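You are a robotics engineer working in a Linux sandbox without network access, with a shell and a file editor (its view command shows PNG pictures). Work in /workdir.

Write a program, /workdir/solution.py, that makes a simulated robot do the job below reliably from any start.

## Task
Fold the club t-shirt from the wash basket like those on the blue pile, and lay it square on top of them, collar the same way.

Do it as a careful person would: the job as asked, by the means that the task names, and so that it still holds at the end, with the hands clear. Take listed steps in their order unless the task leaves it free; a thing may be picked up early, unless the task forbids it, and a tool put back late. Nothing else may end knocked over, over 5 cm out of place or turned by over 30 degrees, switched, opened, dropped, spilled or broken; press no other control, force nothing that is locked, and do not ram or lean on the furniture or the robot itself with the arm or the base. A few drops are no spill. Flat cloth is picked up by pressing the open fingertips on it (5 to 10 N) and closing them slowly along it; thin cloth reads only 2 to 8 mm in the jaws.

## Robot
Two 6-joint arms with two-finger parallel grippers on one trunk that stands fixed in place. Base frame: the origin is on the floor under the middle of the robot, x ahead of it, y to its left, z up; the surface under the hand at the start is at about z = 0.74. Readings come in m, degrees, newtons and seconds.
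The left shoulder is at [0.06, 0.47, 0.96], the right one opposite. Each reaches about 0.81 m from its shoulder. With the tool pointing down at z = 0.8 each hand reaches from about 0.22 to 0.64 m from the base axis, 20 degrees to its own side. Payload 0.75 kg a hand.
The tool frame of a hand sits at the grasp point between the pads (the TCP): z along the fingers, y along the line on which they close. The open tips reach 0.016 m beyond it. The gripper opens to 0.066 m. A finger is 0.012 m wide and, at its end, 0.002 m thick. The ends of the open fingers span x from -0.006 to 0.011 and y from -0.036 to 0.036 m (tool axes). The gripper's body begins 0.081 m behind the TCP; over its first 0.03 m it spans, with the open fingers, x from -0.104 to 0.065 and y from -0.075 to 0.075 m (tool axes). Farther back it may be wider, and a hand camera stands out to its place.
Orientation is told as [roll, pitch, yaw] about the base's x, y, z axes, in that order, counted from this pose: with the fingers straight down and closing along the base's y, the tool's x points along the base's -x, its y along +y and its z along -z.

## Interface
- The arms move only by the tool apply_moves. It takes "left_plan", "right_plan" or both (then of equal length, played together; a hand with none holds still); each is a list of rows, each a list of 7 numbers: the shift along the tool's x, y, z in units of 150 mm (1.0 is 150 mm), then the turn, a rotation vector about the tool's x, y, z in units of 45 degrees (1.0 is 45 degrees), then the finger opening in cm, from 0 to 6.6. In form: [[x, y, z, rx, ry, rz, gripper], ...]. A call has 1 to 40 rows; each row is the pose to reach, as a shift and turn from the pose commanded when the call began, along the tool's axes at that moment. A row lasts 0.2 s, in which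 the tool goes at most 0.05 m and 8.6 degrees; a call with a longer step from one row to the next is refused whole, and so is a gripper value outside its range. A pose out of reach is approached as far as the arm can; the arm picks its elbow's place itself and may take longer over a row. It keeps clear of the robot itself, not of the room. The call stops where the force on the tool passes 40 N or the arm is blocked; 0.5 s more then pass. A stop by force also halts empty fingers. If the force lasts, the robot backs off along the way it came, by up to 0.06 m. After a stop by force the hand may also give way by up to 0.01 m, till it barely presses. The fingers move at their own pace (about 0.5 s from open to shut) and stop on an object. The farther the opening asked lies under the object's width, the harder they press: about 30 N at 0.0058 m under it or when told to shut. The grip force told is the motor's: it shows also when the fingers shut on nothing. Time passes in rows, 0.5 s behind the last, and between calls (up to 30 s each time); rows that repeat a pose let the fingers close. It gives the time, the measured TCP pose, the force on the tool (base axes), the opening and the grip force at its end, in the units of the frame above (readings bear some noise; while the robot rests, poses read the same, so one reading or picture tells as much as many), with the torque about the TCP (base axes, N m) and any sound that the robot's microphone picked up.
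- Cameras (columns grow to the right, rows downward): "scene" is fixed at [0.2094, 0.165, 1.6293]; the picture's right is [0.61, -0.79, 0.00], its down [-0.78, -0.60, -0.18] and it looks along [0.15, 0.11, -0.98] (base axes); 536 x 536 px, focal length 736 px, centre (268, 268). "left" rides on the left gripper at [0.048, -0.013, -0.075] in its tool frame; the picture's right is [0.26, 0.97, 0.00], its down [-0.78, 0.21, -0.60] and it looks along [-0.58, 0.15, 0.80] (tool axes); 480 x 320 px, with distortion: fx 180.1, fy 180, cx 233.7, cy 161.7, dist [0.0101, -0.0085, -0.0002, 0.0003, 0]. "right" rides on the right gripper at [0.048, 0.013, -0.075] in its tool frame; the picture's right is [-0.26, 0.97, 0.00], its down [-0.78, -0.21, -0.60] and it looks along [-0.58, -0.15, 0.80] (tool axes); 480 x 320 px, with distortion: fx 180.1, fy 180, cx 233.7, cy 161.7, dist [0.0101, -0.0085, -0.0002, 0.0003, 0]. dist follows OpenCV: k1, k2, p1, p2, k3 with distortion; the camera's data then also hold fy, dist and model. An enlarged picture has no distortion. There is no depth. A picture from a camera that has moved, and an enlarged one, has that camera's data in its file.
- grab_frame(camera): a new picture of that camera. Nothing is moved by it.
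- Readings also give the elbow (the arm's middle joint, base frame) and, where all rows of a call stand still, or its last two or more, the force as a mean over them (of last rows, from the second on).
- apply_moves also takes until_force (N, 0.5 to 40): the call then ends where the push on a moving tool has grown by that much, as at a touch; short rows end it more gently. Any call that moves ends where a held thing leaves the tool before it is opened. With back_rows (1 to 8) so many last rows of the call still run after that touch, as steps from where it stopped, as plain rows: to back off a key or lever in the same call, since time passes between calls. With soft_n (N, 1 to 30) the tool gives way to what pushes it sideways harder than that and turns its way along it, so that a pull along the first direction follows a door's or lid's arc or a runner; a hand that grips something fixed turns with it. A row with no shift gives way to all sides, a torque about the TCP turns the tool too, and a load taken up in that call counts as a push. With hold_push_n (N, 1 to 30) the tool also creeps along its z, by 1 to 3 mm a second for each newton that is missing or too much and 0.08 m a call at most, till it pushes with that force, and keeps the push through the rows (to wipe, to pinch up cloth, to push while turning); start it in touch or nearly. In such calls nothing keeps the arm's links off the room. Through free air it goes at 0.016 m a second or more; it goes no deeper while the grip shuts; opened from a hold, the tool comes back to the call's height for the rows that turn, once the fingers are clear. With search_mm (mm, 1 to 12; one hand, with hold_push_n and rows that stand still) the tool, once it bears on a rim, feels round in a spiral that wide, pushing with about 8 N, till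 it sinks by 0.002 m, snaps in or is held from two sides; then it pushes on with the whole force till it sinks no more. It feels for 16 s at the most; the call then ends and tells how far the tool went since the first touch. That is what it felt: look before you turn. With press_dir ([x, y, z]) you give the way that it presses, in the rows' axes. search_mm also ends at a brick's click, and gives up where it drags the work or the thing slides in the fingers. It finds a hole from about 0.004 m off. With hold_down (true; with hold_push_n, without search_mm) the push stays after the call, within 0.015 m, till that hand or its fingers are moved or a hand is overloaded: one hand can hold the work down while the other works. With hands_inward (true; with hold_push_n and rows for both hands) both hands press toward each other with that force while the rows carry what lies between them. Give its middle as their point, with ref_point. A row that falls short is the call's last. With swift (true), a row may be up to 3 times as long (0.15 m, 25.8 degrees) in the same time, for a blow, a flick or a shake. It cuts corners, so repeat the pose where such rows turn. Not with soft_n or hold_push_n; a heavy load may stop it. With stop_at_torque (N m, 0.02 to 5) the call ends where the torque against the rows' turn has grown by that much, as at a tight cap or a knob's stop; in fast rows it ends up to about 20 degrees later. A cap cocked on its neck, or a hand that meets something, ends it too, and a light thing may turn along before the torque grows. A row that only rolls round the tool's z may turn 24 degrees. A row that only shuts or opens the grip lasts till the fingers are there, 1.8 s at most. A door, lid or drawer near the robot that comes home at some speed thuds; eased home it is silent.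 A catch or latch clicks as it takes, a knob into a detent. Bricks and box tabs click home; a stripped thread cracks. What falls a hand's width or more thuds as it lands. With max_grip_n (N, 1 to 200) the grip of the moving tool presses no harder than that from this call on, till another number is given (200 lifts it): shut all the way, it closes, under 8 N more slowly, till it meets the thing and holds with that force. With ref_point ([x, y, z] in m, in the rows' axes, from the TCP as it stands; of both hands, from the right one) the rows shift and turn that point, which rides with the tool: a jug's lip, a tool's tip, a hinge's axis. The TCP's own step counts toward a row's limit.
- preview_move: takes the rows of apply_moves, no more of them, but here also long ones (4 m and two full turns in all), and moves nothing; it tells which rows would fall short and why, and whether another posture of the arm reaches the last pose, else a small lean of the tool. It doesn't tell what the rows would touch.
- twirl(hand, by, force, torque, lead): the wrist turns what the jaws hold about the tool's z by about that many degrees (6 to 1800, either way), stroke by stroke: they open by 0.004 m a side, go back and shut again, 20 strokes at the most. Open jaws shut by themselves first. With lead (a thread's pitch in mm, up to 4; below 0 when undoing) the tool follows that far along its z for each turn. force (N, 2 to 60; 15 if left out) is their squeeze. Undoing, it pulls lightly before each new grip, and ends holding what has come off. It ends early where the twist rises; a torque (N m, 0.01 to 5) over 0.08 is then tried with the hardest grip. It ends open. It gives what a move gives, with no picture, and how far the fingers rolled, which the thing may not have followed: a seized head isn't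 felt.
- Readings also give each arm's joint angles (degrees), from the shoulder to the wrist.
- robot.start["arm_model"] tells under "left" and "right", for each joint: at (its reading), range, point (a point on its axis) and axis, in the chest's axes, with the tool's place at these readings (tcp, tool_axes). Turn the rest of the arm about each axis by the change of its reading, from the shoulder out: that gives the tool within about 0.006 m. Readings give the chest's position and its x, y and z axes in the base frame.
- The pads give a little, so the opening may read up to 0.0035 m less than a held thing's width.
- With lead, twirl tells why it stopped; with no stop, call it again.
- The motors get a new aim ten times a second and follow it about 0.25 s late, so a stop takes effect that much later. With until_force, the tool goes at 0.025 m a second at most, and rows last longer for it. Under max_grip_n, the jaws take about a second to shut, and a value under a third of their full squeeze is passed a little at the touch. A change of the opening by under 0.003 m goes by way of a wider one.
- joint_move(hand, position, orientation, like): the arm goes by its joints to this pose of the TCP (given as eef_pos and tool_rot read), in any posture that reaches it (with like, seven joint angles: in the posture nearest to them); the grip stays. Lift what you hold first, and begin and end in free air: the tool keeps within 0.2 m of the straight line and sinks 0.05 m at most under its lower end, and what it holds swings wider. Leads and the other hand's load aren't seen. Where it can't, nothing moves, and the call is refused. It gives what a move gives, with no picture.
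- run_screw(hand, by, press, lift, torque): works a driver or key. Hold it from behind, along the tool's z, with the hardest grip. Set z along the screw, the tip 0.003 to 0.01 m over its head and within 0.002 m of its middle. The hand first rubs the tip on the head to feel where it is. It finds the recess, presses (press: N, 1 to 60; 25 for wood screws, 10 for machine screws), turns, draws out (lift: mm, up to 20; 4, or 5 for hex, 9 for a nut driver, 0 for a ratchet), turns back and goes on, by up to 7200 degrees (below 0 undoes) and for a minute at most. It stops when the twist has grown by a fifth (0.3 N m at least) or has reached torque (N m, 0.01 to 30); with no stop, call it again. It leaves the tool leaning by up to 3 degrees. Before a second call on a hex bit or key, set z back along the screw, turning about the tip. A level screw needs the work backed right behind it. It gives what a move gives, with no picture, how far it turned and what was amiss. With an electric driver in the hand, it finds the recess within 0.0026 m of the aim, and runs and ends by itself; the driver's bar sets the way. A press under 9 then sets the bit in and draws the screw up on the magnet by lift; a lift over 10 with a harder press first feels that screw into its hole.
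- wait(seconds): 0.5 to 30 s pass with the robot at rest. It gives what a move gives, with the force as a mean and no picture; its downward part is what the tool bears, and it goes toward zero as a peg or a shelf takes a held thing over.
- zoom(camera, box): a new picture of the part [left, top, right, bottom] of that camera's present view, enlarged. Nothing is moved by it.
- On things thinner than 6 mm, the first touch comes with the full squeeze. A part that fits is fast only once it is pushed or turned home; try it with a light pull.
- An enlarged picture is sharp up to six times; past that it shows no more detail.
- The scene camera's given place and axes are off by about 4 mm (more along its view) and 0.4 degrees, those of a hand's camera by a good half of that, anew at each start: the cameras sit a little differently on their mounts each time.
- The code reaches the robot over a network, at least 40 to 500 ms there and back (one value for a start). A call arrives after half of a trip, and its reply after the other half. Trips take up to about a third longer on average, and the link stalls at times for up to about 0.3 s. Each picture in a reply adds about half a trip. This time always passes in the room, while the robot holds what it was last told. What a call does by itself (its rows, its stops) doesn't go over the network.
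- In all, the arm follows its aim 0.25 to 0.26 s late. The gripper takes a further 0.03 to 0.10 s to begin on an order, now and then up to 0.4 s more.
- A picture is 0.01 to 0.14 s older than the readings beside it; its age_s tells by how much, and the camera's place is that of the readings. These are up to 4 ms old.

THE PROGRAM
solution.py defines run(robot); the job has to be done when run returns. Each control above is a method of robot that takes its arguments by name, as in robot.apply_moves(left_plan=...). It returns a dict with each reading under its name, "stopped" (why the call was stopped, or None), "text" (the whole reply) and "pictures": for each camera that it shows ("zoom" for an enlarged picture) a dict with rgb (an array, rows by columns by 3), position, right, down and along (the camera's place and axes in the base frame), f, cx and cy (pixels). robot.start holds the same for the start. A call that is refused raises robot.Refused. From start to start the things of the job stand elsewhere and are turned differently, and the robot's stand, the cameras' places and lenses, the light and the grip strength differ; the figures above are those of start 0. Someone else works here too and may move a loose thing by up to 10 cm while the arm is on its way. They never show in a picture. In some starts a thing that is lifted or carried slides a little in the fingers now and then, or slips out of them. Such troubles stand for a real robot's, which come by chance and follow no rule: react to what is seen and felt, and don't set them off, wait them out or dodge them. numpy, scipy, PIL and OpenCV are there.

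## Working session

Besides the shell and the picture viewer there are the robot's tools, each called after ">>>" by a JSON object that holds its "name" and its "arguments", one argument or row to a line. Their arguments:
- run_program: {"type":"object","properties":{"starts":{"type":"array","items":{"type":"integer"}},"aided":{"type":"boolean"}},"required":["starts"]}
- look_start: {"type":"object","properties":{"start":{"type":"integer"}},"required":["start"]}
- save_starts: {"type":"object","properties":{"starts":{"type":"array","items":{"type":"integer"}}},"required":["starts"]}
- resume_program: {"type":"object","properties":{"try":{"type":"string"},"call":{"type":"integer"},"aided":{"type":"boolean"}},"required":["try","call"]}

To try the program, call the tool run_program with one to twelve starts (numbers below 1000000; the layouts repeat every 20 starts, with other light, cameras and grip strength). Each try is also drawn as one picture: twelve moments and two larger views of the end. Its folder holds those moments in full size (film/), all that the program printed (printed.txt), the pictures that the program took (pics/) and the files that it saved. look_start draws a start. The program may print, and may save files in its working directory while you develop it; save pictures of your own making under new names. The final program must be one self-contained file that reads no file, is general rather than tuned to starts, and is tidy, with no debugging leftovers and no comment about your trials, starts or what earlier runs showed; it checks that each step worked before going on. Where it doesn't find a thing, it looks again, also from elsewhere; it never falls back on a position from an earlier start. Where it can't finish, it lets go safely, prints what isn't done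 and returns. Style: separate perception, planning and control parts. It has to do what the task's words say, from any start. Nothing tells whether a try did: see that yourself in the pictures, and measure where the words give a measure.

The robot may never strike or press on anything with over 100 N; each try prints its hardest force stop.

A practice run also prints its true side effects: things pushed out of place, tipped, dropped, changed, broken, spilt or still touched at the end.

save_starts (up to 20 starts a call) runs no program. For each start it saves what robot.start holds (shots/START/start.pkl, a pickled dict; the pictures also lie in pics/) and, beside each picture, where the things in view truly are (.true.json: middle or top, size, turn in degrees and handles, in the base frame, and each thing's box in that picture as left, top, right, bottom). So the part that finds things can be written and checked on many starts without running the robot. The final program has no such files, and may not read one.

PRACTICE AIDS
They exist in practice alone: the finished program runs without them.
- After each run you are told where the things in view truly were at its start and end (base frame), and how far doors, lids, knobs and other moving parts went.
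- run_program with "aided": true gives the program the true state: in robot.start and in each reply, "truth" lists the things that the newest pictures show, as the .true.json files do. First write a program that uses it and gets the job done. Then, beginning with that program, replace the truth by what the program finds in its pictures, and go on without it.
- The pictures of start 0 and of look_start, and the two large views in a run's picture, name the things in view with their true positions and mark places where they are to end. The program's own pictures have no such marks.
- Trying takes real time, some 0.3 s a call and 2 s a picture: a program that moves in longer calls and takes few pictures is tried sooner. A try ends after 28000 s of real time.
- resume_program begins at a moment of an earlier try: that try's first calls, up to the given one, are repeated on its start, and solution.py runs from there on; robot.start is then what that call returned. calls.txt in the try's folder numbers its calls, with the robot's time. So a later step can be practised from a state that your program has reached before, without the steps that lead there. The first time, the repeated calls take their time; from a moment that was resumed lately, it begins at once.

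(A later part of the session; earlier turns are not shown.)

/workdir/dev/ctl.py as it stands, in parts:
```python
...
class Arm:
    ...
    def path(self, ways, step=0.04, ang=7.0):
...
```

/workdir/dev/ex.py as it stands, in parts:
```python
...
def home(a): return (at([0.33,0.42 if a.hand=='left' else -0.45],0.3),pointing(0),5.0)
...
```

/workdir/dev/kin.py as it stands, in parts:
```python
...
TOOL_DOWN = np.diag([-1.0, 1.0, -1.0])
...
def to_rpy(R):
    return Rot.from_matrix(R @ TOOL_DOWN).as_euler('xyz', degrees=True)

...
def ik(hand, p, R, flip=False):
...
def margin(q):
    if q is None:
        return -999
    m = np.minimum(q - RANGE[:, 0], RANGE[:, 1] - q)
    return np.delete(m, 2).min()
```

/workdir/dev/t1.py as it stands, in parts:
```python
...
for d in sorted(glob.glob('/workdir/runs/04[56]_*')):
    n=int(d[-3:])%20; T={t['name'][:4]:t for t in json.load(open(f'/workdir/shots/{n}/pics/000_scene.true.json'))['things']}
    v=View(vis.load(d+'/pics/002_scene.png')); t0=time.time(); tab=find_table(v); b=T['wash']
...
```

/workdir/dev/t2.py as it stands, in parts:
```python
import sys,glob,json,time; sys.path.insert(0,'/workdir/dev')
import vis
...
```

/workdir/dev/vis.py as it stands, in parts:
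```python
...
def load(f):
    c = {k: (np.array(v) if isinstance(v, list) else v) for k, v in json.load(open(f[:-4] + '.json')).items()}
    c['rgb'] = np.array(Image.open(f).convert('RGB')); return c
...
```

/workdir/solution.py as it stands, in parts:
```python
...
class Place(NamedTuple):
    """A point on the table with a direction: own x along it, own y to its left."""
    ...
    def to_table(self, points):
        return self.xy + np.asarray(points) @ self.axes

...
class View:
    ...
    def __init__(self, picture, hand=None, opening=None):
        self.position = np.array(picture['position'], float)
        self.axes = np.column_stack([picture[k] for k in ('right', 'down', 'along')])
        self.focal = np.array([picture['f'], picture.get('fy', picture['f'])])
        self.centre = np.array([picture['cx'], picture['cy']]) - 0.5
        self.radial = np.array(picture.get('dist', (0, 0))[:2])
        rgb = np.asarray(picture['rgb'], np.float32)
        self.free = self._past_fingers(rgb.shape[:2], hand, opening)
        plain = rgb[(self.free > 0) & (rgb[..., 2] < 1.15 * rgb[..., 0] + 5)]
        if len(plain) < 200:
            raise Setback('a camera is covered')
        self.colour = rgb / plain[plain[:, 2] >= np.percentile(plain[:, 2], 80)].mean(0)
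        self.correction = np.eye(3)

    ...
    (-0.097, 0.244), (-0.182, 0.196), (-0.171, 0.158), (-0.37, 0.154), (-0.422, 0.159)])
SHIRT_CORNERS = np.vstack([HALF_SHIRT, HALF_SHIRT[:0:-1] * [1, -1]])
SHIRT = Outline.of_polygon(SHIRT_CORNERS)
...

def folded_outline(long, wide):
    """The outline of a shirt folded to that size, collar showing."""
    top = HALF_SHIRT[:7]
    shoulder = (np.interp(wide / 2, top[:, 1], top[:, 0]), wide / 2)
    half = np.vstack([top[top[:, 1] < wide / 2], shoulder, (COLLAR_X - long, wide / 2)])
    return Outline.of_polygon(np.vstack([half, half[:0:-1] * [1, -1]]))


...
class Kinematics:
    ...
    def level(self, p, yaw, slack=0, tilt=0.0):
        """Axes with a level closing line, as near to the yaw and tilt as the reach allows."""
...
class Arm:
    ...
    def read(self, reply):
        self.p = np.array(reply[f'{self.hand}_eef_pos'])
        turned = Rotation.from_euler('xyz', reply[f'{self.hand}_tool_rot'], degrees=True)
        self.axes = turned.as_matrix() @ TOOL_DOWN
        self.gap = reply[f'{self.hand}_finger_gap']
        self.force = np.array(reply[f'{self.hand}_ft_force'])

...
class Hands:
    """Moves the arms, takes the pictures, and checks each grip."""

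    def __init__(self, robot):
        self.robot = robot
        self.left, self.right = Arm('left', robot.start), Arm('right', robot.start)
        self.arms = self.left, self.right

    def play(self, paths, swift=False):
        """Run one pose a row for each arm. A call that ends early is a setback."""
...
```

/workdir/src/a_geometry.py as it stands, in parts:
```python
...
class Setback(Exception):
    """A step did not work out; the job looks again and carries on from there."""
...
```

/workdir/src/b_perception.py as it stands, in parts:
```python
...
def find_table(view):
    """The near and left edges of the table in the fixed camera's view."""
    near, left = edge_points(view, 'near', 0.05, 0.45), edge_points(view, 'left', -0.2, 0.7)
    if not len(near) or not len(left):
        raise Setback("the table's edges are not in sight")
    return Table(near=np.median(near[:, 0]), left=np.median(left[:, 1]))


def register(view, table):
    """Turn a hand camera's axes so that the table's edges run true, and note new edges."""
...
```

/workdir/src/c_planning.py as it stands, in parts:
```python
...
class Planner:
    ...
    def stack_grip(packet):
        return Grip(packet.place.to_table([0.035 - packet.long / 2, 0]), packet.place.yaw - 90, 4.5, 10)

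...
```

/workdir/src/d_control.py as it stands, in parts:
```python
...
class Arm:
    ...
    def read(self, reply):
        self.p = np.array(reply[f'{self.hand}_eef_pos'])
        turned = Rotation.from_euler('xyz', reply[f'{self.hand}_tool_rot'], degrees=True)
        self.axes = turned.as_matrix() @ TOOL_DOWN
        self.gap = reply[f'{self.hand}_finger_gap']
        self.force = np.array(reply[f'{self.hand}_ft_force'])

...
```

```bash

    def views(self, xy):
        """Views to search through, beginning with the best one for a point."""
        overview_first = xy is None or xy[1] > -0.33
        spots = [None, xy] if overview_first else [xy, None]
        for spot in spots + [(0.5, y) for y in (-0.45, -0.75, -0.1)]:
            try:
                yield self.look(spot)
            except Setback as setback:
                print(f'looking: {setback}'[:100])

    def enlarged(self, view, xy):
        closer = self.hands.view('right', view.box_around(xy))
        closer.correction = view.correction
        return closer

    def see_shirt(self, thickness):
        best = None
        for view in self.views(self.shirt_xy):
            for cloth in find_cloths(view, self.table, thickness, self.pile)[:1]:
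                closer = self.enlarged(view, cloth.cells[::9])
                cloth = (find_cloths(closer, self.table, thickness, self.pile) + [cloth])[0]
                cloth.view = closer  #DBG
                if best is None or cloth.area > best.area:
                    best = cloth
                if cloth.hidden_edge < 0.12:
                    self.shirt_xy = cloth.centre
                    return cloth
        if best is None:
            raise Setback('the shirt is not in sight')
        return best

    def see_pile(self):
        guess = (0.4, self.table.left - 0.95) if self.pile is None else self.pile.place.xy
        for view in self.views(guess):
            for cloth in find_cloths(view, self.table, PILE):
                if cloth.emblem is not None and cloth.hidden_edge < 0.05 \
                        and length(cloth.centre - self.shirt_xy) > 0.15:
                    closer = self.enlarged(view, cloth.cells[::9])
                    self.pile = Folded((find_cloths(closer, self.table, PILE) + [cloth])[0])
                    show_folded('pile', closer, self.pile)  #DBG
                    return
        raise Setback('the pile is not in sight')

    def see_basket(self):
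        for view in self.views(self.basket.xy):
            basket = find_basket(view, self.basket.xy, 0.22)
            show('basket', view, Patch.around(self.basket.xy, 0.32, 0.0025), None, [basket.to_table(basket_rim())] if basket else [], h=0.06)  #DBG
            if basket:
                self.basket = basket
                return view
        raise Setback('the basket is not in sight')

    # --- the basket ---

    def slide_basket(self, goal):
        """Slide the basket by its near wall as far toward the goal as one hand can."""
        hands = self.hands
        hand, route = self.plan.basket_route(self.basket, goal)
        arm = getattr(hands, hand)
        wall = at(self.basket.to_table(Planner.BASKET_WALL), 0.042)
        axes = arm.kinematics.level(wall, self.basket.yaw + (90 if hand == 'right' else -90), 10)
        hands.hover({arm: Pose(wall, axes, 5.0)}, 0.06)
        if not self.basket_away:
            now = find_basket(hands.view('scene'), self.basket.xy) or self.basket
            if length(now.xy - self.basket.xy) > 0.012 or abs(now.yaw - self.basket.yaw) > 6:
                self.basket = self.basket_home = now
                raise Setback('the basket has been moved')
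        lag = arm.lag
        hands.move({arm: [Pose(wall - lag), Pose(opening=SHUT)]}, 0.025)
        if not arm.holding:
            raise Setback("the basket's wall was missed")
        self.basket_away = True
        poses = [Pose(at(place.to_table(Planner.BASKET_WALL), 0.05) - lag,
                      turn(UP, place.yaw - self.basket.yaw) @ axes) for place in [self.basket] + route]
        try:
            hands.move({arm: poses + [Pose(poses[-1].p - 0.008 * UP)]}, 0.035)
        finally:
            self.basket = Place(arm.p[:2], route[-1].yaw).shifted(-Planner.BASKET_WALL[0])
        hands.release([arm], 3.5)

    # --- the steps ---

    def survey(self):
        hands = self.hands
        lookout = lookout_joints(hands.right.kinematics, (0.5, -0.7))
        hands.travel({hands.left: REST['left'], hands.right: hands.right.kinematics.pose(lookout, OPEN)})
        view = hands.view('scene')
        self.table = find_table(view)
        self.plan = Planner(hands.left.kinematics, hands.right.kinematics, self.table)
        heaps = find_cloths(view, self.table, PILE)
        self.shirt_xy = heaps[0].centre if heaps else np.array([self.table.near + 0.25, self.table.left - 0.25])
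        self.basket = find_basket(view, self.shirt_xy)
        if self.basket is None:
            self.basket = Place(self.shirt_xy, 0.0)
            self.see_basket()
        self.basket_home = self.basket
        self.see_pile()
        log(self.table)  #DBG
        return self.park_basket

    def park_basket(self):
        if self.basket_away or self.misses:
            self.see_basket()
        if not self.basket_away:
            self.basket_home = self.basket
        if length(self.basket.xy - self.plan.parking.xy) < 0.05:
            self.shirt_xy = self.basket.xy
            return self.spread
        self.slide_basket(self.plan.parking)
        return self.park_basket

    def take_out(self, cloth):
        """Grasp the top of the heap in the basket and draw it out over the table."""
        hands, arm = self.hands, self.hands.right
        xy = self.basket.to_table(np.clip(self.basket.to_own(cloth.centre), -0.05, 0.05))
        top = Pose(at(xy, 0.07), arm.kinematics.level(at(xy, 0.07), 0, 60), 6.0)
        hands.hover({arm: top}, 0.06)
        for deeper in (0, 0.02, 0.036):
            hands.move({arm: [Pose(top.p - deeper * UP, opening=6.0), Pose(opening=SHUT)]}, 0.025)
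            if arm.holding:
                return hands.drag(arm, self.plan.drag_path(arm.kinematics, 0.3))
        raise Setback('the shirt in the basket was missed')

    def spread(self):
        """One move toward a shirt that lies flat, front up, with its hem to the left."""
        hands, plan = self.hands, self.plan
        cloth = self.see_shirt(FLAT)
        self.shirt_xy = None
        if np.all(np.abs(self.basket.to_own(cloth.centre)) < BASKET_SIZE / 2):
            self.take_out(cloth)
            return self.spread
        lie = read_lie(cloth)
        fold, side = plan.fold_grips(lie), plan.side_grips(lie)
        ends = self.drawn_out and plan.end_grips(cloth)
        patient = self.misses < 3
        show_lie(self, lie, fold, side, ends)  #DBG
        if fold and patient:
            hands.pinch(dict(zip(hands.arms, fold)), cloth)
            path = plan.thirds_path(self.span() + 0.012)
            hands.move_both(path[:2])
            hands.move_both(path[2:], 0.03)
            hands.release(hands.arms, 4.0, apart=0.01)
            return self.halve
        if side and patient:
            grips, way = side
            hands.pinch(dict(zip(hands.arms, grips)), cloth)
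            self.lay(np.clip(0.371, self.span() + 0.012, self.span() + 0.03), 0.36, way)
        elif ends and patient:
            hands.pinch(dict(zip(hands.arms, ends)), cloth)
            self.lay(self.span() + 0.012, 0.31, -1)
        else:
            grip = plan.drag_grip(lie, self.misses)
            if grip is None:
                raise OutOfReach('the shirt is out of reach')
            hands.pinch({hands.right: grip}, cloth)
            self.drawn_out = False
            hands.drag(hands.right, plan.drag_path(hands.right.kinematics, 0.5))
            self.drawn_out = True
        return self.spread

    def span(self):
        return length((self.hands.left.p - self.hands.right.p)[:2])

    def lay(self, span, hanging, way):
        self.drawn_out = False
        path = self.plan.lay_path(span, hanging, way)
        self.hands.move_both(path[:2])
        self.hands.move_both(path[2:])
        self.hands.release(self.hands.arms, apart=0.03)

    def halve(self):
        hands = self.hands
        strip = Folded(self.see_shirt(STRIP), Planner.STRIP_BEARING)
        show_folded('strip', strip.cloth.view, strip)  #DBG
        if strip.emblem is None or strip.long < 0.39 or abs(strip.wide - self.pile.wide) > 0.04:
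            return self.spread
        shifts = hands.pinch(dict(zip(hands.arms, self.plan.half_grips(strip, self.pile))), strip.cloth)
        path = [[pose._replace(p=pose.p + shift) for pose, shift in zip(pair, shifts)]
                for pair in self.plan.half_path(strip, self.pile)]
        for first in (0, 2, 4):
            hands.move_both(path[first:first + 2], 0.03)
        hands.release(hands.arms, 4.0, apart=0.02)
        self.packet_yaw = strip.place.yaw
        return self.turn_packet

    def see_packet(self):
        packet = Folded(self.see_shirt(PACKET), self.packet_yaw)
        show_folded('packet', packet.cloth.view, packet)  #DBG
        self.packet_yaw = packet.place.yaw
        return packet

    def shove(self, places, behind=0.0):
        self.hands.shove(self.plan.shove_path([place.shifted(-behind) for place in places]))
        self.shirt_xy, self.packet_yaw = places[-1]

    def turn_packet(self):
        packet, goal = self.see_packet(), self.plan.waiting_place(self.pile)
        if packet.emblem is None:
            return self.spread
        self.shove([packet.place, Place(np.array([0.43, (packet.place.xy[1] + goal.xy[1]) / 2]),
                                        (packet.place.yaw + goal.yaw) / 2), goal])
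        return self.return_basket

    def return_basket(self):
        self.see_basket()
        if length(self.basket.xy - self.basket_home.xy) < 0.025 and abs(self.basket.yaw - self.basket_home.yaw) < 12:
            self.basket_away = False
            return self.launch
        self.slide_basket(self.basket_home)
        return self.return_basket

    def launch(self):
        self.see_pile()
        packet = self.see_packet()
        goal = self.plan.launch_place(self.pile, packet)
        self.shove([packet.place, Place(np.array([goal.xy[0], packet.place.xy[1]]), goal.yaw), goal], 0.03)
        return self.stack

    def stack(self):
        hands, arm = self.hands, self.hands.right
        packet = self.see_packet()
        shift, = hands.pinch({arm: self.plan.stack_grip(packet)}, packet.cloth)
        path = self.plan.stack_path(packet, self.pile, arm.told.axes)
        hands.move({arm: [pose._replace(p=pose.p + shift) for pose in path]})
        hands.release([arm], 5.5)
        return self.check

    def check(self):
        view = self.look(self.pile.place.xy)
        closer = self.enlarged(view, self.pile.place.to_table([[x, y] for x in (-.16, .16) for y in (-.14, .14)]))
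        top = Folded(find_cloths(closer, self.table, 0.056)[0], self.pile.place.yaw)
        show_folded('top', closer, top, self.pile)  #DBG


def run(robot):
    Job(robot).run()
E
cat >> z_debug.py <<'E'
import pickle as _pickle, os as _os, copy as _copy
def note_truth(reply):
    for t in reply.get('truth') or []:
        if t['name'].startswith('blue club'): _dbg['truth'] = t
def truth_text():
    t = _dbg.get('truth')
    return f"TRUE {t['own_corners']} neck {t['neck']} top {t['top_z']}" if t else ''
def label_truth(im, patch):
    t = _dbg.get('truth')
    if t:
        for n, p in zip(('H0', 'H1', 'S2', 'S3', 'N'), t['own_corners'] + [t['neck']]):
            q = (int(im.shape[1] - 1 - (p[1] - patch.low[1]) / patch.cell), int(im.shape[0] - 1 - (p[0] - patch.low[0]) / patch.cell))
            cv2.circle(im, q, 2, (0, 0, 0), -1); cv2.putText(im, n, (q[0] + 3, q[1] - 2), 0, 0.36, (0, 0, 0), 1)
def show(name, view, patch, *a, **k):
    _dbg['n'] += 1
    im = draw(view, patch, *a, **k)
    if name not in ('close', 'basket', 'pile'): label_truth(im, patch)
    cv2.imwrite(f"d{_dbg['n']:03d}_{name}.png", im[..., ::-1])
def show_lie(job, lie, fold, side, ends):
    grips = fold or (side and side[0]) or ends or [job.plan.drag_grip(lie, job.misses)]
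    act = 'FOLD' if fold else f'SIDE{side[1]:+d}' if side else 'ENDS' if ends else 'DRAG'
    log('LIE', act, lie_text(lie), truth_text())
    show('lie', lie.cloth.view, WORK, None, [lie.place.to_table(SHIRT.points[::2])], [g.xy for g in grips if g], lie_text(lie) + ' ' + act)
def show_folded(name, view, f, other=None):
    text = f'{name} {f.place.xy} {f.place.yaw:.1f}|L {f.long:.3f} W {f.wide:.3f} b {f.bulge:.3f} d {f.dent:.3f}|em {f.emblem}'
    log('FOLDED', text, truth_text() if name != 'pile' else '')
    r = 0.26 if name == 'strip' else 0.182
    show(name, view, Patch(f.place.xy - [r, r * 16 / 13], f.place.xy + [r - 1e-6, r * 16 / 13 - 1e-6], r / 130), f.cloth, [f.ring] + ([other.ring] if other else []), [], text, f.cloth.cover.thickness)
STOP_BEFORE = @STOP@
MAX_CLOCK = @CLOCK@
RESUME = @RESUME@
def _plain(v):
    if isinstance(v, Place): return ('Place', v.xy, v.yaw)
    if isinstance(v, Table): return ('Table', dict(v.__dict__))
    if isinstance(v, Folded): return ('Folded', {k: _plain(x) for k, x in v.__dict__.items() if k != 'cloth'})
    return v
def _unplain(v):
    if isinstance(v, tuple) and v and isinstance(v[0], str):
        if v[0] == 'Place': return Place(*v[1:])
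        if v[0] == 'Table': return Table(**v[1])
        if v[0] == 'Folded':
            f = Folded.__new__(Folded); f.__dict__.update({k: _unplain(x) for k, x in v[1].items()}); return f
    return v
def dbg_step(job, step):
    clock = _dbg.get('clock', 0)
    log(f'STEP {step.__name__} at {clock}')
    st = {k: _plain(v) for k, v in job.__dict__.items() if k not in ('hands', 'plan')}
    _dbg.setdefault('states', []).append((clock, step.__name__, st, [(tuple(a.told), a.table_offset) for a in job.hands.arms]))
    _pickle.dump(_dbg['states'], open('states.pkl', 'wb'))
    return step.__name__ in STOP_BEFORE or clock > MAX_CLOCK
def dbg_resume(job):
    if not RESUME: return None
    clock = job.hands.robot.start['clock']
    c, name, st, arms = min(_pickle.load(open(RESUME + '/states.pkl', 'rb')), key=lambda s: abs(s[0] - clock))
    log('resumed', clock, c, name); _dbg['clock'] = clock
    job.__dict__.update({k: _unplain(v) for k, v in st.items()})
    for a, (told, off) in zip(job.hands.arms, arms): a.told, a.table_offset = Pose(*told), off
    job.plan = Planner(job.hands.left.kinematics, job.hands.right.kinematics, job.table)
    return getattr(job, name)
E
cat > ../dev/build.py <<'E'
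"""build.py final | build.py [stop=a,b] [clock=N] [resume=runs/xxx]"""
import sys,glob,os
opt=dict(a.split('=') for a in sys.argv[1:] if '=' in a); final='final' in sys.argv
parts=[open(f).read().rstrip('\n') for f in sorted(glob.glob('/workdir/src/[a-y]_*.py'))]
s='\n\n\n'.join(parts)+'\n'
if final: s=''.join(l for l in s.splitlines(True) if not l.rstrip().endswith('#DBG'))
else:
    s+='\n\n'+open('/workdir/src/z_debug.py').read().replace('@STOP@',repr(opt.get('stop','').split(','))).replace('@CLOCK@',opt.get('clock','600')).replace('@RESUME@',repr(opt.get('resume') and os.path.abspath(opt['resume'])))
open(opt.get('out','/workdir/solution.py'),'w').write(s); compile(s,'solution.py','exec'); print(len(s.splitlines()),'lines')
E
cd .. && python3 dev/build.py
```

```text
1485 lines
```

```bash
cd /workdir && cat > dev/mock2.py <<'E'
"""Offline dry run of solution.py with a scripted cloth and a flat renderer: mock2.py layout..."""
import sys, os, pickle, json, runpy, glob, traceback
sys.path.insert(0, '/workdir/dev')
from kin import *
S = runpy.run_path('/workdir/solution.py'); Place = S['Place']; A = np.array
TABS={0:(.23,.39),1:(.18,.34),2:(.23,.09),3:(.18,.14),4:(.18,.19),5:(.18,.24),6:(.23,.14),7:(.23,.09),8:(.18,.34),9:(.18,.24),10:(.23,.29),11:(.18,.14),12:(.23,.09),13:(.23,.14),14:(.18,.19),15:(.23,.09),16:(.18,.34),17:(.18,.34),18:(.23,.09),19:(.23,.29)}
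class Mock:
    class Refused(Exception): pass
    def __init__(s, n):
        s.start = pickle.load(open(f'/workdir/shots/{n}/start.pkl', 'rb')); s.near, s.end = TABS[n]
        b = [t for t in json.load(open(f'/workdir/shots/{n}/pics/000_scene.true.json'))['things'] if 'wash' in t['name']][0]
        s.basket = Place(A(b['centre'][:2]), b['yaw'] + 90); s.home = s.basket
        s.c = {h: [A(s.start[h + '_eef_pos']) + [0, 0, .006], TOOL_DOWN.copy(), 6.6] for h in ('left', 'right')}; s.t = 0; s.k = 0; s.onb = {}
        dy = min(s.end - .03, .12) - .06; sh = S['SHIRT_CORNERS']; fo = S['folded_outline']
        s.pile = Place(A([s.near + .203 + .1, s.end - .98]), 1)
        s.states = [None, (A([(0.4,-.05),(.28,-.1),(.33,-.25),(.39,-.33),(.55,-.27)]), Place(A([0,dy]),0), 0), (A([(.35,.02),(.33,-.2),(.4,-.46),(.52,-.43),(.46,-.2)]), Place(A([0,dy]),0), 0),
            (A([p for p in sh if p[0] > -.2 or p[1] > 0]), Place(A([.583, -.307+dy]), -21), 1), (sh, Place(A([.56, -.396+dy]), -69), 1),
            (fo(.435, .18).points, Place(A([.348, -.359]), -107), 1), (fo(.235, .19).points, Place(A([.424, -.13]), -107), 1), (fo(.235, .19).points, s.pile, 1)]
    def reply(s):
        r = dict(s.start); r['clock'] = s.t; r['text'] = ''
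        for h, (p, R, g) in s.c.items():
            r[h + '_eef_pos'] = p; r[h + '_tool_rot'] = to_rpy(R); r[h + '_finger_gap'] = max(g / 100, 0.003); r[h + '_ft_force'] = [0, 0, max(0, 2200 * (.759 - p[2]))]
        return r
    def apply_moves(s, left_plan=None, right_plan=None, swift=False, **kw):
        adv = False
        for h, pl in (('left', left_plan), ('right', right_plan)):
            if pl is None: continue
            assert len(pl) <= 40
            p0, R0, g = s.c[h]; a = A([[0] * 7] + pl); k = 3 if swift else 1
            assert np.linalg.norm(np.diff(a[:, :3], axis=0), axis=1).max() * .15 <= .05 * k, 'step'
            rs = Rot.from_rotvec(a[:, 3:6] * 45, degrees=True)
            assert np.degrees((rs[:-1].inv() * rs[1:]).magnitude()).max() <= 8.6 * k, 'turn'
            for i in range(1, len(a)):
                p, R, g = s.c[h]; q, Q, o = p0 + R0 @ a[i, :3] * .15, R0 @ rs[i].as_matrix(), a[i, 6]; assert 0 <= o <= 6.6
                assert margin(ik(h, q, Q)) > 0, ('reach', h, q)
                d = np.degrees(np.arctan2(Q[1, 1], Q[0, 1]) - np.arctan2(R[1, 1], R[0, 1]))
                carry = lambda P: Place(Place(q[:2], d).to_table(P.xy - p[:2]), S['wrap'](P.yaw + d))
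                if g > 0 and o == 0: s.onb[h] = p[2] > .77 and np.linalg.norm(s.basket.to_table([-.115, 0]) - q[:2]) < .03
                if g == 0 and s.onb.get(h): s.basket = carry(s.basket)
                if g == 0 and o > 0 and not s.onb.get(h): adv = True
                if g == o == 6.6 and p[2] < .77 and s.k == 6: s.states[6] = (s.states[6][0], carry(s.states[6][1]), 1)
                s.c[h] = [q, Q, o]
            n = len(pl)
        s.k = min(s.k + adv, 7); s.t += .2 * n + .7
        return s.reply()
    def render(s, c, W, H):
        u, v = np.meshgrid(np.arange(W) + .5, np.arange(H) + .5)
        d = (u - c['cx'])[..., None] / c['f'] * c['right'] + (v - c['cy'])[..., None] / c['f'] * c['down'] + c['along']
        im = np.zeros((H, W, 3), np.uint8); im[:] = 50
        def paint(poly, h, col, w=0):
            xy = c['position'][:2] + d[..., :2] * ((.74 + h - c['position'][2]) / np.minimum(d[..., 2:], -1e-3))
            m = np.zeros((2200, 1200), np.uint8); P = np.int32((A(poly) + [0, 1.4]) * 1000)
            cv2.polylines(m, [P], True, 255, w) if w else cv2.fillPoly(m, [P], 255)
            im[cv2.remap(m, np.float32(((xy + [0, 1.4]) * 1000).clip(-9e3, 9e3)), None, 0) > 0] = col
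        paint([(s.near, s.end), (s.near + .6, s.end), (s.near + .6, s.end - 1.2), (s.near, s.end - 1.2)], 0, (205, 195, 165))
        paint(s.basket.to_table(S['basket_rim']()), .06, (160, 150, 130)); paint(s.basket.to_table(S['basket_rim']()), .06, (235, 225, 200), 9)
        circ = A([S['heading'](a) for a in range(0, 360, 20)])
        def shirt(poly, P, logo, h):
            paint(P.to_table(poly), 0.003, (60, 90, 125)); paint(P.to_table(poly), h, (60, 90, 125))
            if logo: paint(P.to_table(S['EMBLEM'] + .036 * circ), h, (220, 210, 180)); paint(P.to_table(S['EMBLEM'] + [.014, .05] * circ), h, (200, 50, 45))
        shirt(S['folded_outline'](.229, .189).points, s.pile, 1, .04)
        shirt(*(s.states[s.k] or (.08 * circ, s.basket, 0)), (.06, .02, .02, .005, .005, .012, .02, .06)[s.k])
        return dict(c, rgb=cv2.GaussianBlur(im, (0, 0), .8))
    def cam(s, camera):
        if camera == 'scene': return {k: v for k, v in s.start['pictures']['scene'].items()}, 536, 536
        p, R, g = s.c[camera]; y = 1 if camera == 'right' else -1
        return dict(position=p + R @ [.048, .013 * y, -.075], right=R @ [-.256 * y, .967, 0], down=R @ [-.776, -.206 * y, -.596], along=R @ [-.576, -.153 * y, .803], f=180, cx=233.7, cy=161.7), 480, 320
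    def grab_frame(s, camera): return dict(s.reply(), pictures={camera: s.render(*s.cam(camera))})
    def zoom(s, camera, box):
        c, W, H = s.cam(camera); assert 0 <= box[0] < box[2] <= W and 0 <= box[1] < box[3] <= H; k = W / (box[2] - box[0])
        return dict(s.reply(), pictures={'zoom': s.render(dict(c, f=c['f'] * k, cx=(c['cx'] - box[0]) * k, cy=(c['cy'] - box[1]) * k), W, H)})
    def wait(s, **k): return s.reply()
for n in sys.argv[1:]:
    d = f'/tmp/mock{n}'; os.makedirs(d, exist_ok=True); os.chdir(d); [os.remove(f) for f in glob.glob('*')]
    m = Mock(int(n))
    try: runpy.run_path('/workdir/solution.py')['run'](m); print(n, 'state', m.k, 'time', round(m.t), 'basket', (m.basket.xy - m.home.xy).round(3))
    except Exception: print(n, traceback.format_exc()[-900:])
E
python3 -W ignore dev/mock2.py 12; grep -v "^  " /tmp/mock12/log.txt | cut -c1-200
```

```text
stack: [ 0.6  -0.83  0.76] is out of reach
stack: [ 0.6  -0.83  0.76] is out of reach
stack: [ 0.6  -0.83  0.76] is out of reach
stack: [ 0.6  -0.83  0.76] is out of reach
stack: [ 0.6  -0.83  0.76] is out of reach
stack: [ 0.6  -0.83  0.76] is out of reach
stack: [ 0.6  -0.83  0.76] is out of reach
stack: [ 0.6  -0.83  0.76] is out of reach
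stack: [ 0.6  -0.83  0.76] is out of reach
12 state 6 time 183 basket [0.005 0.   ]
STEP survey at 0
basket 0.96 Place(xy=array([ 0.421, -0.132]), yaw=14)
register [ 0.  -0.1 -0.3] {'near': (169, 0.23, 0.001), 'far': (112, 0.83, 0.001), 'right': (45, -1.112, 0.004)}
FOLDED pile [ 0.43  -0.894] 0.5|L 0.230 W 0.192 b 0.003 d 0.002|em [ 0.001 -0.001] 
Table(near=0.22963882259368304, left=0.09014940097213762, far=0.8295622768406065, right=-1.1118074486602871)
STEP park_basket at 3.4
basket 0.96 Place(xy=array([ 0.42, -0.13]), yaw=14)
STEP park_basket at 16.1
register [ 0.2 -0.1 -0.6] {'near': (164, 0.23, 0.002), 'left': (22, 0.092, 0.004), 'far': (140, 0.847, 0.009)}
basket 1.0 Place(xy=array([ 0.691, -0.621]), yaw=0)
STEP spread at 19.400000000000002
register [ 0.2 -0.1 -0.6] {'near': (164, 0.23, 0.002), 'left': (22, 0.092, 0.004), 'far': (140, 0.847, 0.009)}
STEP spread at 33.300000000000004
register [ 0.   0.  -0.1] {'near': (168, 0.229, 0.001), 'left': (129, 0.09, 0.002), 'far': (143, 0.835, 0.02)}
LIE DRAG sc 0.26 sp 0.00 yaw -132 up 0 A 0.044|co 0.3 sh 0.9/0.0 sl 0.8/0.0|fl 0.0/0.0 he 0.0/0.0 
shift right [-0.     0.002] 0.001
STEP spread at 52.900000000000006
register [ 0.   0.  -0.1] {'near': (168, 0.229, 0.001), 'left': (129, 0.09, 0.002), 'far': (143, 0.835, 0.02)}
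LIE ENDS sc 0.15 sp 0.11 yaw 29 up 0 A 0.051|co 0.6 sh 0.8/0.1 sl 0.6/0.0|fl 0.0/0.0 he 0.0/0.0 
shift left [-0.004 -0.008] 0.002
shift right [-0.002  0.002] 0.002
STEP spread at 71.30000000000001
register [ 0.1  0.  -0.1] {'near': (170, 0.23, 0.001), 'left': (131, 0.09, 0.002), 'far': (149, 0.836, 0.02)}
LIE SIDE+1 sc 0.86 sp 0.00 yaw -21 up 1 A 0.106|co 1.0 sh 1.0/1.0 sl 1.0/1.0|fl 0.0/1.0 he 0.0/0.1 
shift left [-0. -0.] 0.001
shift right [-0. -0.] 0.001
STEP spread at 91.30000000000003
register [ 0.1  0.  -0.1] {'near': (170, 0.23, 0.001), 'left': (131, 0.09, 0.002), 'far': (149, 0.836, 0.02)}
LIE FOLD sc 1.09 sp 0.00 yaw -69 up 1 A 0.145|co 1.0 sh 1.0/1.0 sl 1.0/1.0|fl 1.0/1.0 he 1.0/1.0 
shift left [-0. -0.] 0.001
shift right [-0. -0.] 0.001
STEP halve at 113.10000000000004
register [ 0.  0. -0.] {'near': (170, 0.23, 0.001), 'left': (131, 0.09, 0.002), 'far': (149, 0.836, 0.02)}
FOLDED strip [ 0.408 -0.162] -107.0|L 0.434 W 0.181 b 0.003 d 0.002|em [ 0.002 -0.   ] 
shift left [-0.004 -0.   ] 0.0
shift right [-0. -0.] 0.0
STEP turn_packet at 131.4
register [-0.   0.  -0.1] {'near': (168, 0.23, 0.001), 'left': (90, 0.09, 0.003), 'far': (143, 0.835, 0.02)}
FOLDED packet [ 0.454 -0.03 ] -107.2|L 0.235 W 0.191 b 0.003 d 0.002|em [0.001 0.   ] 
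STEP return_basket at 145.40000000000003
register [ 0.  -0.1 -0.2] {'near': (164, 0.23, 0.002), 'left': (22, 0.091, 0.003), 'far': (141, 0.847, 0.011)}
basket 0.99 Place(xy=array([ 0.69 , -0.619]), yaw=0)
STEP return_basket at 161.20000000000005
register [ 0.1  0.  -0.1] {'near': (170, 0.23, 0.001), 'left': (131, 0.09, 0.002), 'far': (147, 0.829, 0.002)}
basket 0.94 Place(xy=array([ 0.426, -0.13 ]), yaw=14)
STEP launch at 163.70000000000005
register [ 0.1 -0.1 -0.3] {'near': (171, 0.23, 0.002), 'far': (103, 0.829, 0.002), 'right': (76, -1.112, 0.006)}
FOLDED pile [ 0.43  -0.894] 0.6|L 0.230 W 0.192 b 0.003 d 0.002|em [ 0.001 -0.001] 
register [-0.6 -0.  -0.1] {'near': (175, 0.23, 0.002), 'far': (165, 0.83, 0.002)}
FOLDED packet [ 0.408 -0.459] 0.6|L 0.235 W 0.191 b 0.003 d 0.002|em [ 0.001 -0.   ] 
STEP stack at 179.60000000000008
register [-0.  -0.1 -0.2] {'near': (168, 0.23, 0.001), 'far': (115, 0.831, 0.002), 'right': (38, -1.112, 0.004)}
FOLDED packet [ 0.681 -0.84 ] -4.1|L 0.235 W 0.191 b 0.003 d 0.002|em [ 0.001 -0.   ] 
SETBACK [ 0.6  -0.83  0.76] is out of reach
STEP stack at 181.9000000000001
register [ 0.  -0.1 -0.2] {'near': (168, 0.23, 0.001), 'far': (118, 0.832, 0.002), 'right': (35, -1.112, 0.005)}
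FOLDED packet [ 0.681 -0.839] -3.9|L 0.235 W 0.191 b 0.003 d 0.002|em [ 0.001 -0.   ] 
SETBACK [ 0.6  -0.83  0.76] is out of reach
STEP stack at 182.8000000000001
register [ 0.  -0.1 -0.2] {'near': (168, 0.23, 0.001), 'far': (118, 0.832, 0.002), 'right': (35, -1.112, 0.005)}
FOLDED packet [ 0.681 -0.839] -3.9|L 0.235 W 0.191 b 0.003 d 0.002|em [ 0.001 -0.   ] 
SETBACK [ 0.6  -0.83  0.76] is out of reach
STEP stack at 182.8000000000001
register [ 0.  -0.1 -0.2] {'near': (168, 0.23, 0.001), 'far': (118, 0.832, 0.002), 'right': (35, -1.112, 0.005)}
FOLDED packet [ 0.681 -0.839] -3.9|L 0.235 W 0.191 b 0.003 d 0.002|em [ 0.001 -0.   ] 
SETBACK [ 0.6  -0.83  0.76] is out of reach
STEP stack at 182.8000000000001
register [ 0.  -0.1 -0.2] {'near': (168, 0.23, 0.001), 'far': (118, 0.832, 0.002), 'right': (35, -1.112, 0.005)}
FOLDED packet [ 0.681 -0.839] -3.9|L 0.235 W 0.191 b 0.003 d 0.002|em [ 0.001 -0.   ] 
SETBACK [ 0.6  -0.83  0.76] is out of reach
STEP stack at 182.8000000000001
register [ 0.  -0.1 -0.2] {'near': (168, 0.23, 0.001), 'far': (118, 0.832, 0.002), 'right': (35, -1.112, 0.005)}
FOLDED packet [ 0.681 -0.839] -3.9|L 0.235 W 0.191 b 0.003 d 0.002|em [ 0.001 -0.   ] 
SETBACK [ 0.6  -0.83  0.76] is out of reach
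STEP stack at 182.8000000000001
register [ 0.  -0.1 -0.2] {'near': (168, 0.23, 0.001), 'far': (118, 0.832, 0.002), 'right': (35, -1.112, 0.005)}
FOLDED packet [ 0.681 -0.839] -3.9|L 0.235 W 0.191 b 0.003 d 0.002|em [ 0.001 -0.   ] 
SETBACK [ 0.6  -0.83  0.76] is out of reach
STEP stack at 182.8000000000001
register [ 0.  -0.1 -0.2] {'near': (168, 0.23, 0.001), 'far': (118, 0.832, 0.002), 'right': (35, -1.112, 0.005)}
FOLDED packet [ 0.681 -0.839] -3.9|L 0.235 W 0.191 b 0.003 d 0.002|em [ 0.001 -0.   ] 
SETBACK [ 0.6  -0.83  0.76] is out of reach
STEP stack at 182.8000000000001
register [ 0.  -0.1 -0.2] {'near': (168, 0.23, 0.001), 'far': (118, 0.832, 0.002), 'right': (35, -1.112, 0.005)}
FOLDED packet [ 0.681 -0.839] -3.9|L 0.235 W 0.191 b 0.003 d 0.002|em [ 0.001 -0.   ] 
SETBACK [ 0.6  -0.83  0.76] is out of reach
END 182.8000000000001
```

```bash
cd /workdir && cut -c1-150 runs/043_start12/log.txt | head -12; cut -c1-120 runs/036_start12/log.txt | head -20; python3 -W ignore - <<'E'
import runpy,numpy as np
S=runpy.run_path('/workdir/solution.py'); K=S['Kinematics']('right')
for xy in ((.597,-.836),(.6,-.86),(.6,-.8),(.55,-.84),(.6,-.69),(.6,-.59)):
    o=[]
    for yaw in range(-95,-44,5):
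        try: R=K.level(S['at'](xy,.016),yaw); o.append(f'{yaw}:{np.degrees(np.arccos(-R[2,2])):.0f}')
        except Exception: pass
    print(xy,o)
E
```

```text
259.4 r [ 0.597 -0.836  0.844] e[ -5   3 -15] F[-3  3  0] tilt 30 gap 45.2 t1 
260.9 r [ 0.597 -0.836  0.784] e[ -3   2 -10] F[0 0 1] tilt 30 gap 45.2 t2 
262.1 r [ 0.6   -0.838  0.766] e[-1  2 -6] F[-4  2  6] tilt 30 gap 44.9 t7 
264.1 r [ 0.6   -0.838  0.766] e[ 1  2 -5] F[-2  2  5] tilt 30 gap 5.8 t12 
[('blue c', [0.675, -0.832, 0.752]), ('folded', [0.433, -0.888, 0.771]), ('folded', [0.431, -0.885, 0.75]), ('wash b', [0.392, -0.627, 0.77])]
267.9 r [ 0.342 -0.891  0.822] e[ 2  4 -8] F[1 0 1] tilt 30 gap 5.6 t29 
[('blue c', [0.427, -0.887, 0.794]), ('wash b', [0.392, -0.627, 0.77])]
270.6 r [ 0.342 -0.891  0.922] e[ -4   6 -27] F[ 0  1 -2] tilt 30 gap 54.7 t14 
272.4 r [ 0.324 -0.74   1.266] e[ -1  -7 -22] F[ 0  0 -1] tilt 20 gap 0.0 t2 
 corners [[0.519, -0.942, 0.791], [0.508, -0.816, 0.792], [0.479, -0.877, 0.798], [0.48, -0.869, 0.801]] neck [0.532, -0.869, 0.783] open 0.31 top 0.8
276.5 r [ 0.434 -0.62   1.012] e[-1  0 -4] F[0 0 1] tilt 52 gap 0.0 t2 
STATE {'left': ([0.33, 0.42, 1.04], [0.0, 0.0, 0.0], 5.0), 'right': ([0.4339, -0.6199, 1.01176], [18.329, 49.567, 113.52], 0.0)}
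224.7 r [ 0.574 -0.624  0.892] e[-7  0 -5] F[-2  1  0] tilt 0 gap 49.6 t2 
226.1 r [ 0.574 -0.624  0.832] e[-3 -2 -4] F[0 0 1] tilt 0 gap 49.6 t1 
228.3 r [ 0.577 -0.622  0.786] e[-4 -1 -8] F[-1  1  3] tilt 0 gap 2.7 t2 
232.3 r [ 0.281 -0.628  0.876] e[ -4   7 -12] F[ 0  0 -1] tilt 0 gap 39.8 t3 
235.2 r [ 0.454 -0.033  0.872] e[ -7   0 -11] F[-3 -3 -1] tilt 2 gap 65.6 t2 
236.6 r [ 0.454 -0.033  0.812] e[ 0 -2 -7] F[-1  0  1] tilt 2 gap 65.6 t1 
238.1 r [ 0.454 -0.031  0.769] e[ 0 -4 -7] F[-2 -4  3] tilt 2 gap 65.6 t3 
242.1 r [ 0.62  -0.358  0.769] e[-3  7 -6] F[-5 -1  3] tilt 0 gap 65.5 t20 
243.4 r [ 0.62  -0.358  0.849] e[ -6   2 -25] F[ 0  0 -1] tilt 0 gap 65.6 t6 
245.8 r [ 0.6   -0.36   0.872] e[ -4   0 -22] F[4 0 0] tilt 0 gap 65.6 t1 
247.2 r [ 0.6   -0.36   0.812] e[-3  0 -5] F[0 0 1] tilt 0 gap 65.6 t1 
248.6 r [ 0.603 -0.36   0.767] e[-3  1 -5] F[-4 -1  6] tilt 0 gap 65.6 t3 
253.2 r [ 0.655 -0.845  0.767] e[ 0  8 -7] F[-4  2  4] tilt 42 gap 65.6 t30 
254.7 r [ 0.655 -0.845  0.847] e[ -5   8 -36] F[ 1  0 -1] tilt 42 gap 65.6 t8 
256.7 r [ 0.461 -0.74   1.194] e[  1   4 -18] F[2 0 1] tilt 22 gap 0.0 t1 
 corners [[0.77, -0.887, 0.745], [0.747, -0.757, 0.743], [0.73, -0.811, 0.751], [0.734, -0.807, 0.754]] neck [0.797, -0.
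STATE {'left': ([0.33, 0.42, 1.04], [0.0, 0.0, 0.0], 5.0), 'right': ([0.46102, -0.73965, 1.19357], [18.135, -12.67, -92.
(0.597, -0.836) ['-75:32', '-70:28', '-65:26', '-60:24', '-55:24', '-50:22', '-45:22']
(0.6, -0.86) ['-70:38', '-65:34', '-60:32', '-55:30', '-50:28', '-45:28']
(0.6, -0.8) ['-85:38', '-80:28', '-75:24', '-70:22', '-65:20', '-60:18', '-55:18', '-50:16', '-45:16']
(0.55, -0.84) ['-95:22', '-90:18', '-85:16', '-80:14', '-75:12', '-70:12', '-65:12', '-60:10', '-55:10', '-50:10', '-45:10']
(0.6, -0.69) ['-95:0', '-90:0', '-85:0', '-80:0', '-75:0', '-70:0', '-65:0', '-60:0', '-55:0', '-50:0', '-45:0']
(0.6, -0.59) ['-95:0', '-90:0', '-85:0', '-80:0', '-75:0', '-70:0', '-65:0', '-60:0', '-55:0', '-50:0', '-45:0']
```

```bash
cd /workdir && cat > dev/sub.py <<'E'
import glob
def sub(old,new,n=1):
    hits=[(f,open(f).read()) for f in glob.glob('/workdir/src/*.py')]; hits=[(f,s) for f,s in hits if old in s]
    assert sum(s.count(old) for f,s in hits)==n,(old[:70],[(f,s.count(old)) for f,s in hits])
    for f,s in hits: open(f,'w').write(s.replace(old,new))
def between(a,b,new):
    hits=[(f,open(f).read()) for f in glob.glob('/workdir/src/*.py')]; hits=[(f,s) for f,s in hits if a in s]
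    assert len(hits)==1 and hits[0][1].count(a)==1,(a,len(hits))
    f,s=hits[0]; i=s.index(a); j=s.index(b,i+1) if b else len(s); open(f,'w').write(s[:i]+new+s[j:])
E
cd dev && python3 - <<'E'
from sub import *
sub("packet.place.yaw - 90, 4.5, 10)","packet.place.yaw - 90, 4.5, 30)")
sub('''        raise Setback("the table's edges are not in sight")

    def levels''','''        raise Setback("the table's edges are not in sight")
    if any(len(edges.get(end, ())) > 30 and getattr(table, end) is not None for end in ('left', 'right')):
        edges.pop('far', None)

    def levels''')
E
cd .. && python3 dev/build.py clock=420 && (python3 -W ignore dev/mock2.py 12 0 3 & python3 -W ignore dev/mock2.py 1 19 5; wait); grep -v "^  " /tmp/mock0/log.txt | grep -v "register\|shift" | cut -c1-120
```

```text
1487 lines
12 state 7 time 196 basket [0.005 0.   ]
0 state 7 time 217 basket [0.001 0.001]
3 state 7 time 196 basket [0.003 0.001]
1 state 7 time 217 basket [0.001 0.   ]
19 state 7 time 217 basket [-0.    -0.002]
5 state 7 time 196 basket [ 0.005 -0.002]
STEP survey at 0
basket 0.97 Place(xy=array([0.419, 0.222]), yaw=-8)
FOLDED pile [ 0.43  -0.594] 1.0|L 0.229 W 0.191 b 0.003 d 0.002|em [0.001 0.   ] 
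Table(near=0.22909798535416692, left=0.39023531948266477, far=None, right=-0.8092454601996684)
STEP park_basket at 3.4
basket 0.97 Place(xy=array([0.418, 0.221]), yaw=-8)
STEP park_basket at 12.1
basket 0.76 Place(xy=array([ 0.429, -0.001]), yaw=-2)
STEP park_basket at 26.7
basket 0.99 Place(xy=array([ 0.69 , -0.618]), yaw=0)
STEP spread at 30.0
STEP spread at 43.900000000000006
LIE DRAG sc 0.26 sp 0.00 yaw -132 up 0 A 0.044|co 0.3 sh 0.9/0.0 sl 0.8/0.0|fl 0.0/0.0 he 0.0/0.0 
STEP spread at 63.30000000000001
LIE ENDS sc 0.22 sp 0.04 yaw -178 up 0 A 0.051|co 0.6 sh 0.4/0.7 sl 0.0/0.5|fl 0.0/0.0 he 0.0/0.0 
STEP spread at 81.70000000000002
LIE SIDE+1 sc 0.86 sp 0.00 yaw -21 up 1 A 0.106|co 1.0 sh 1.0/1.0 sl 1.0/1.0|fl 0.0/1.0 he 0.0/0.1 
STEP spread at 102.10000000000004
LIE FOLD sc 1.08 sp 0.00 yaw -69 up 1 A 0.145|co 1.0 sh 1.0/1.0 sl 1.0/1.0|fl 1.0/1.0 he 1.0/1.0 
STEP halve at 123.50000000000004
FOLDED strip [ 0.407 -0.162] -106.9|L 0.434 W 0.181 b 0.003 d 0.002|em [ 0.002 -0.   ] 
STEP turn_packet at 141.80000000000004
FOLDED packet [ 0.453 -0.03 ] -107.0|L 0.234 W 0.191 b 0.003 d 0.002|em [ 0.001 -0.   ] 
STEP return_basket at 155.40000000000006
basket 0.99 Place(xy=array([ 0.689, -0.619]), yaw=0)
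STEP return_basket at 171.80000000000007
basket 0.8 Place(xy=array([ 0.435, -0.001]), yaw=2)
STEP return_basket at 183.40000000000006
basket 0.85 Place(xy=array([0.418, 0.218]), yaw=-8)
STEP launch at 185.30000000000007
FOLDED pile [ 0.43  -0.593] 0.7|L 0.230 W 0.191 b 0.003 d 0.001|em [ 0.001 -0.   ] 
FOLDED packet [ 0.406 -0.344] 1.2|L 0.234 W 0.191 b 0.003 d 0.002|em [ 0.002 -0.   ] 
STEP stack at 200.00000000000006
FOLDED packet [ 0.681 -0.591] 0.1|L 0.234 W 0.192 b 0.003 d 0.002|em [ 0.001 -0.001] 
STEP check at 214.70000000000005
FOLDED top [ 0.427 -0.593] 0.8|L 0.235 W 0.192 b 0.003 d 0.002|em [0.001 0.   ] 
END 216.60000000000005
```

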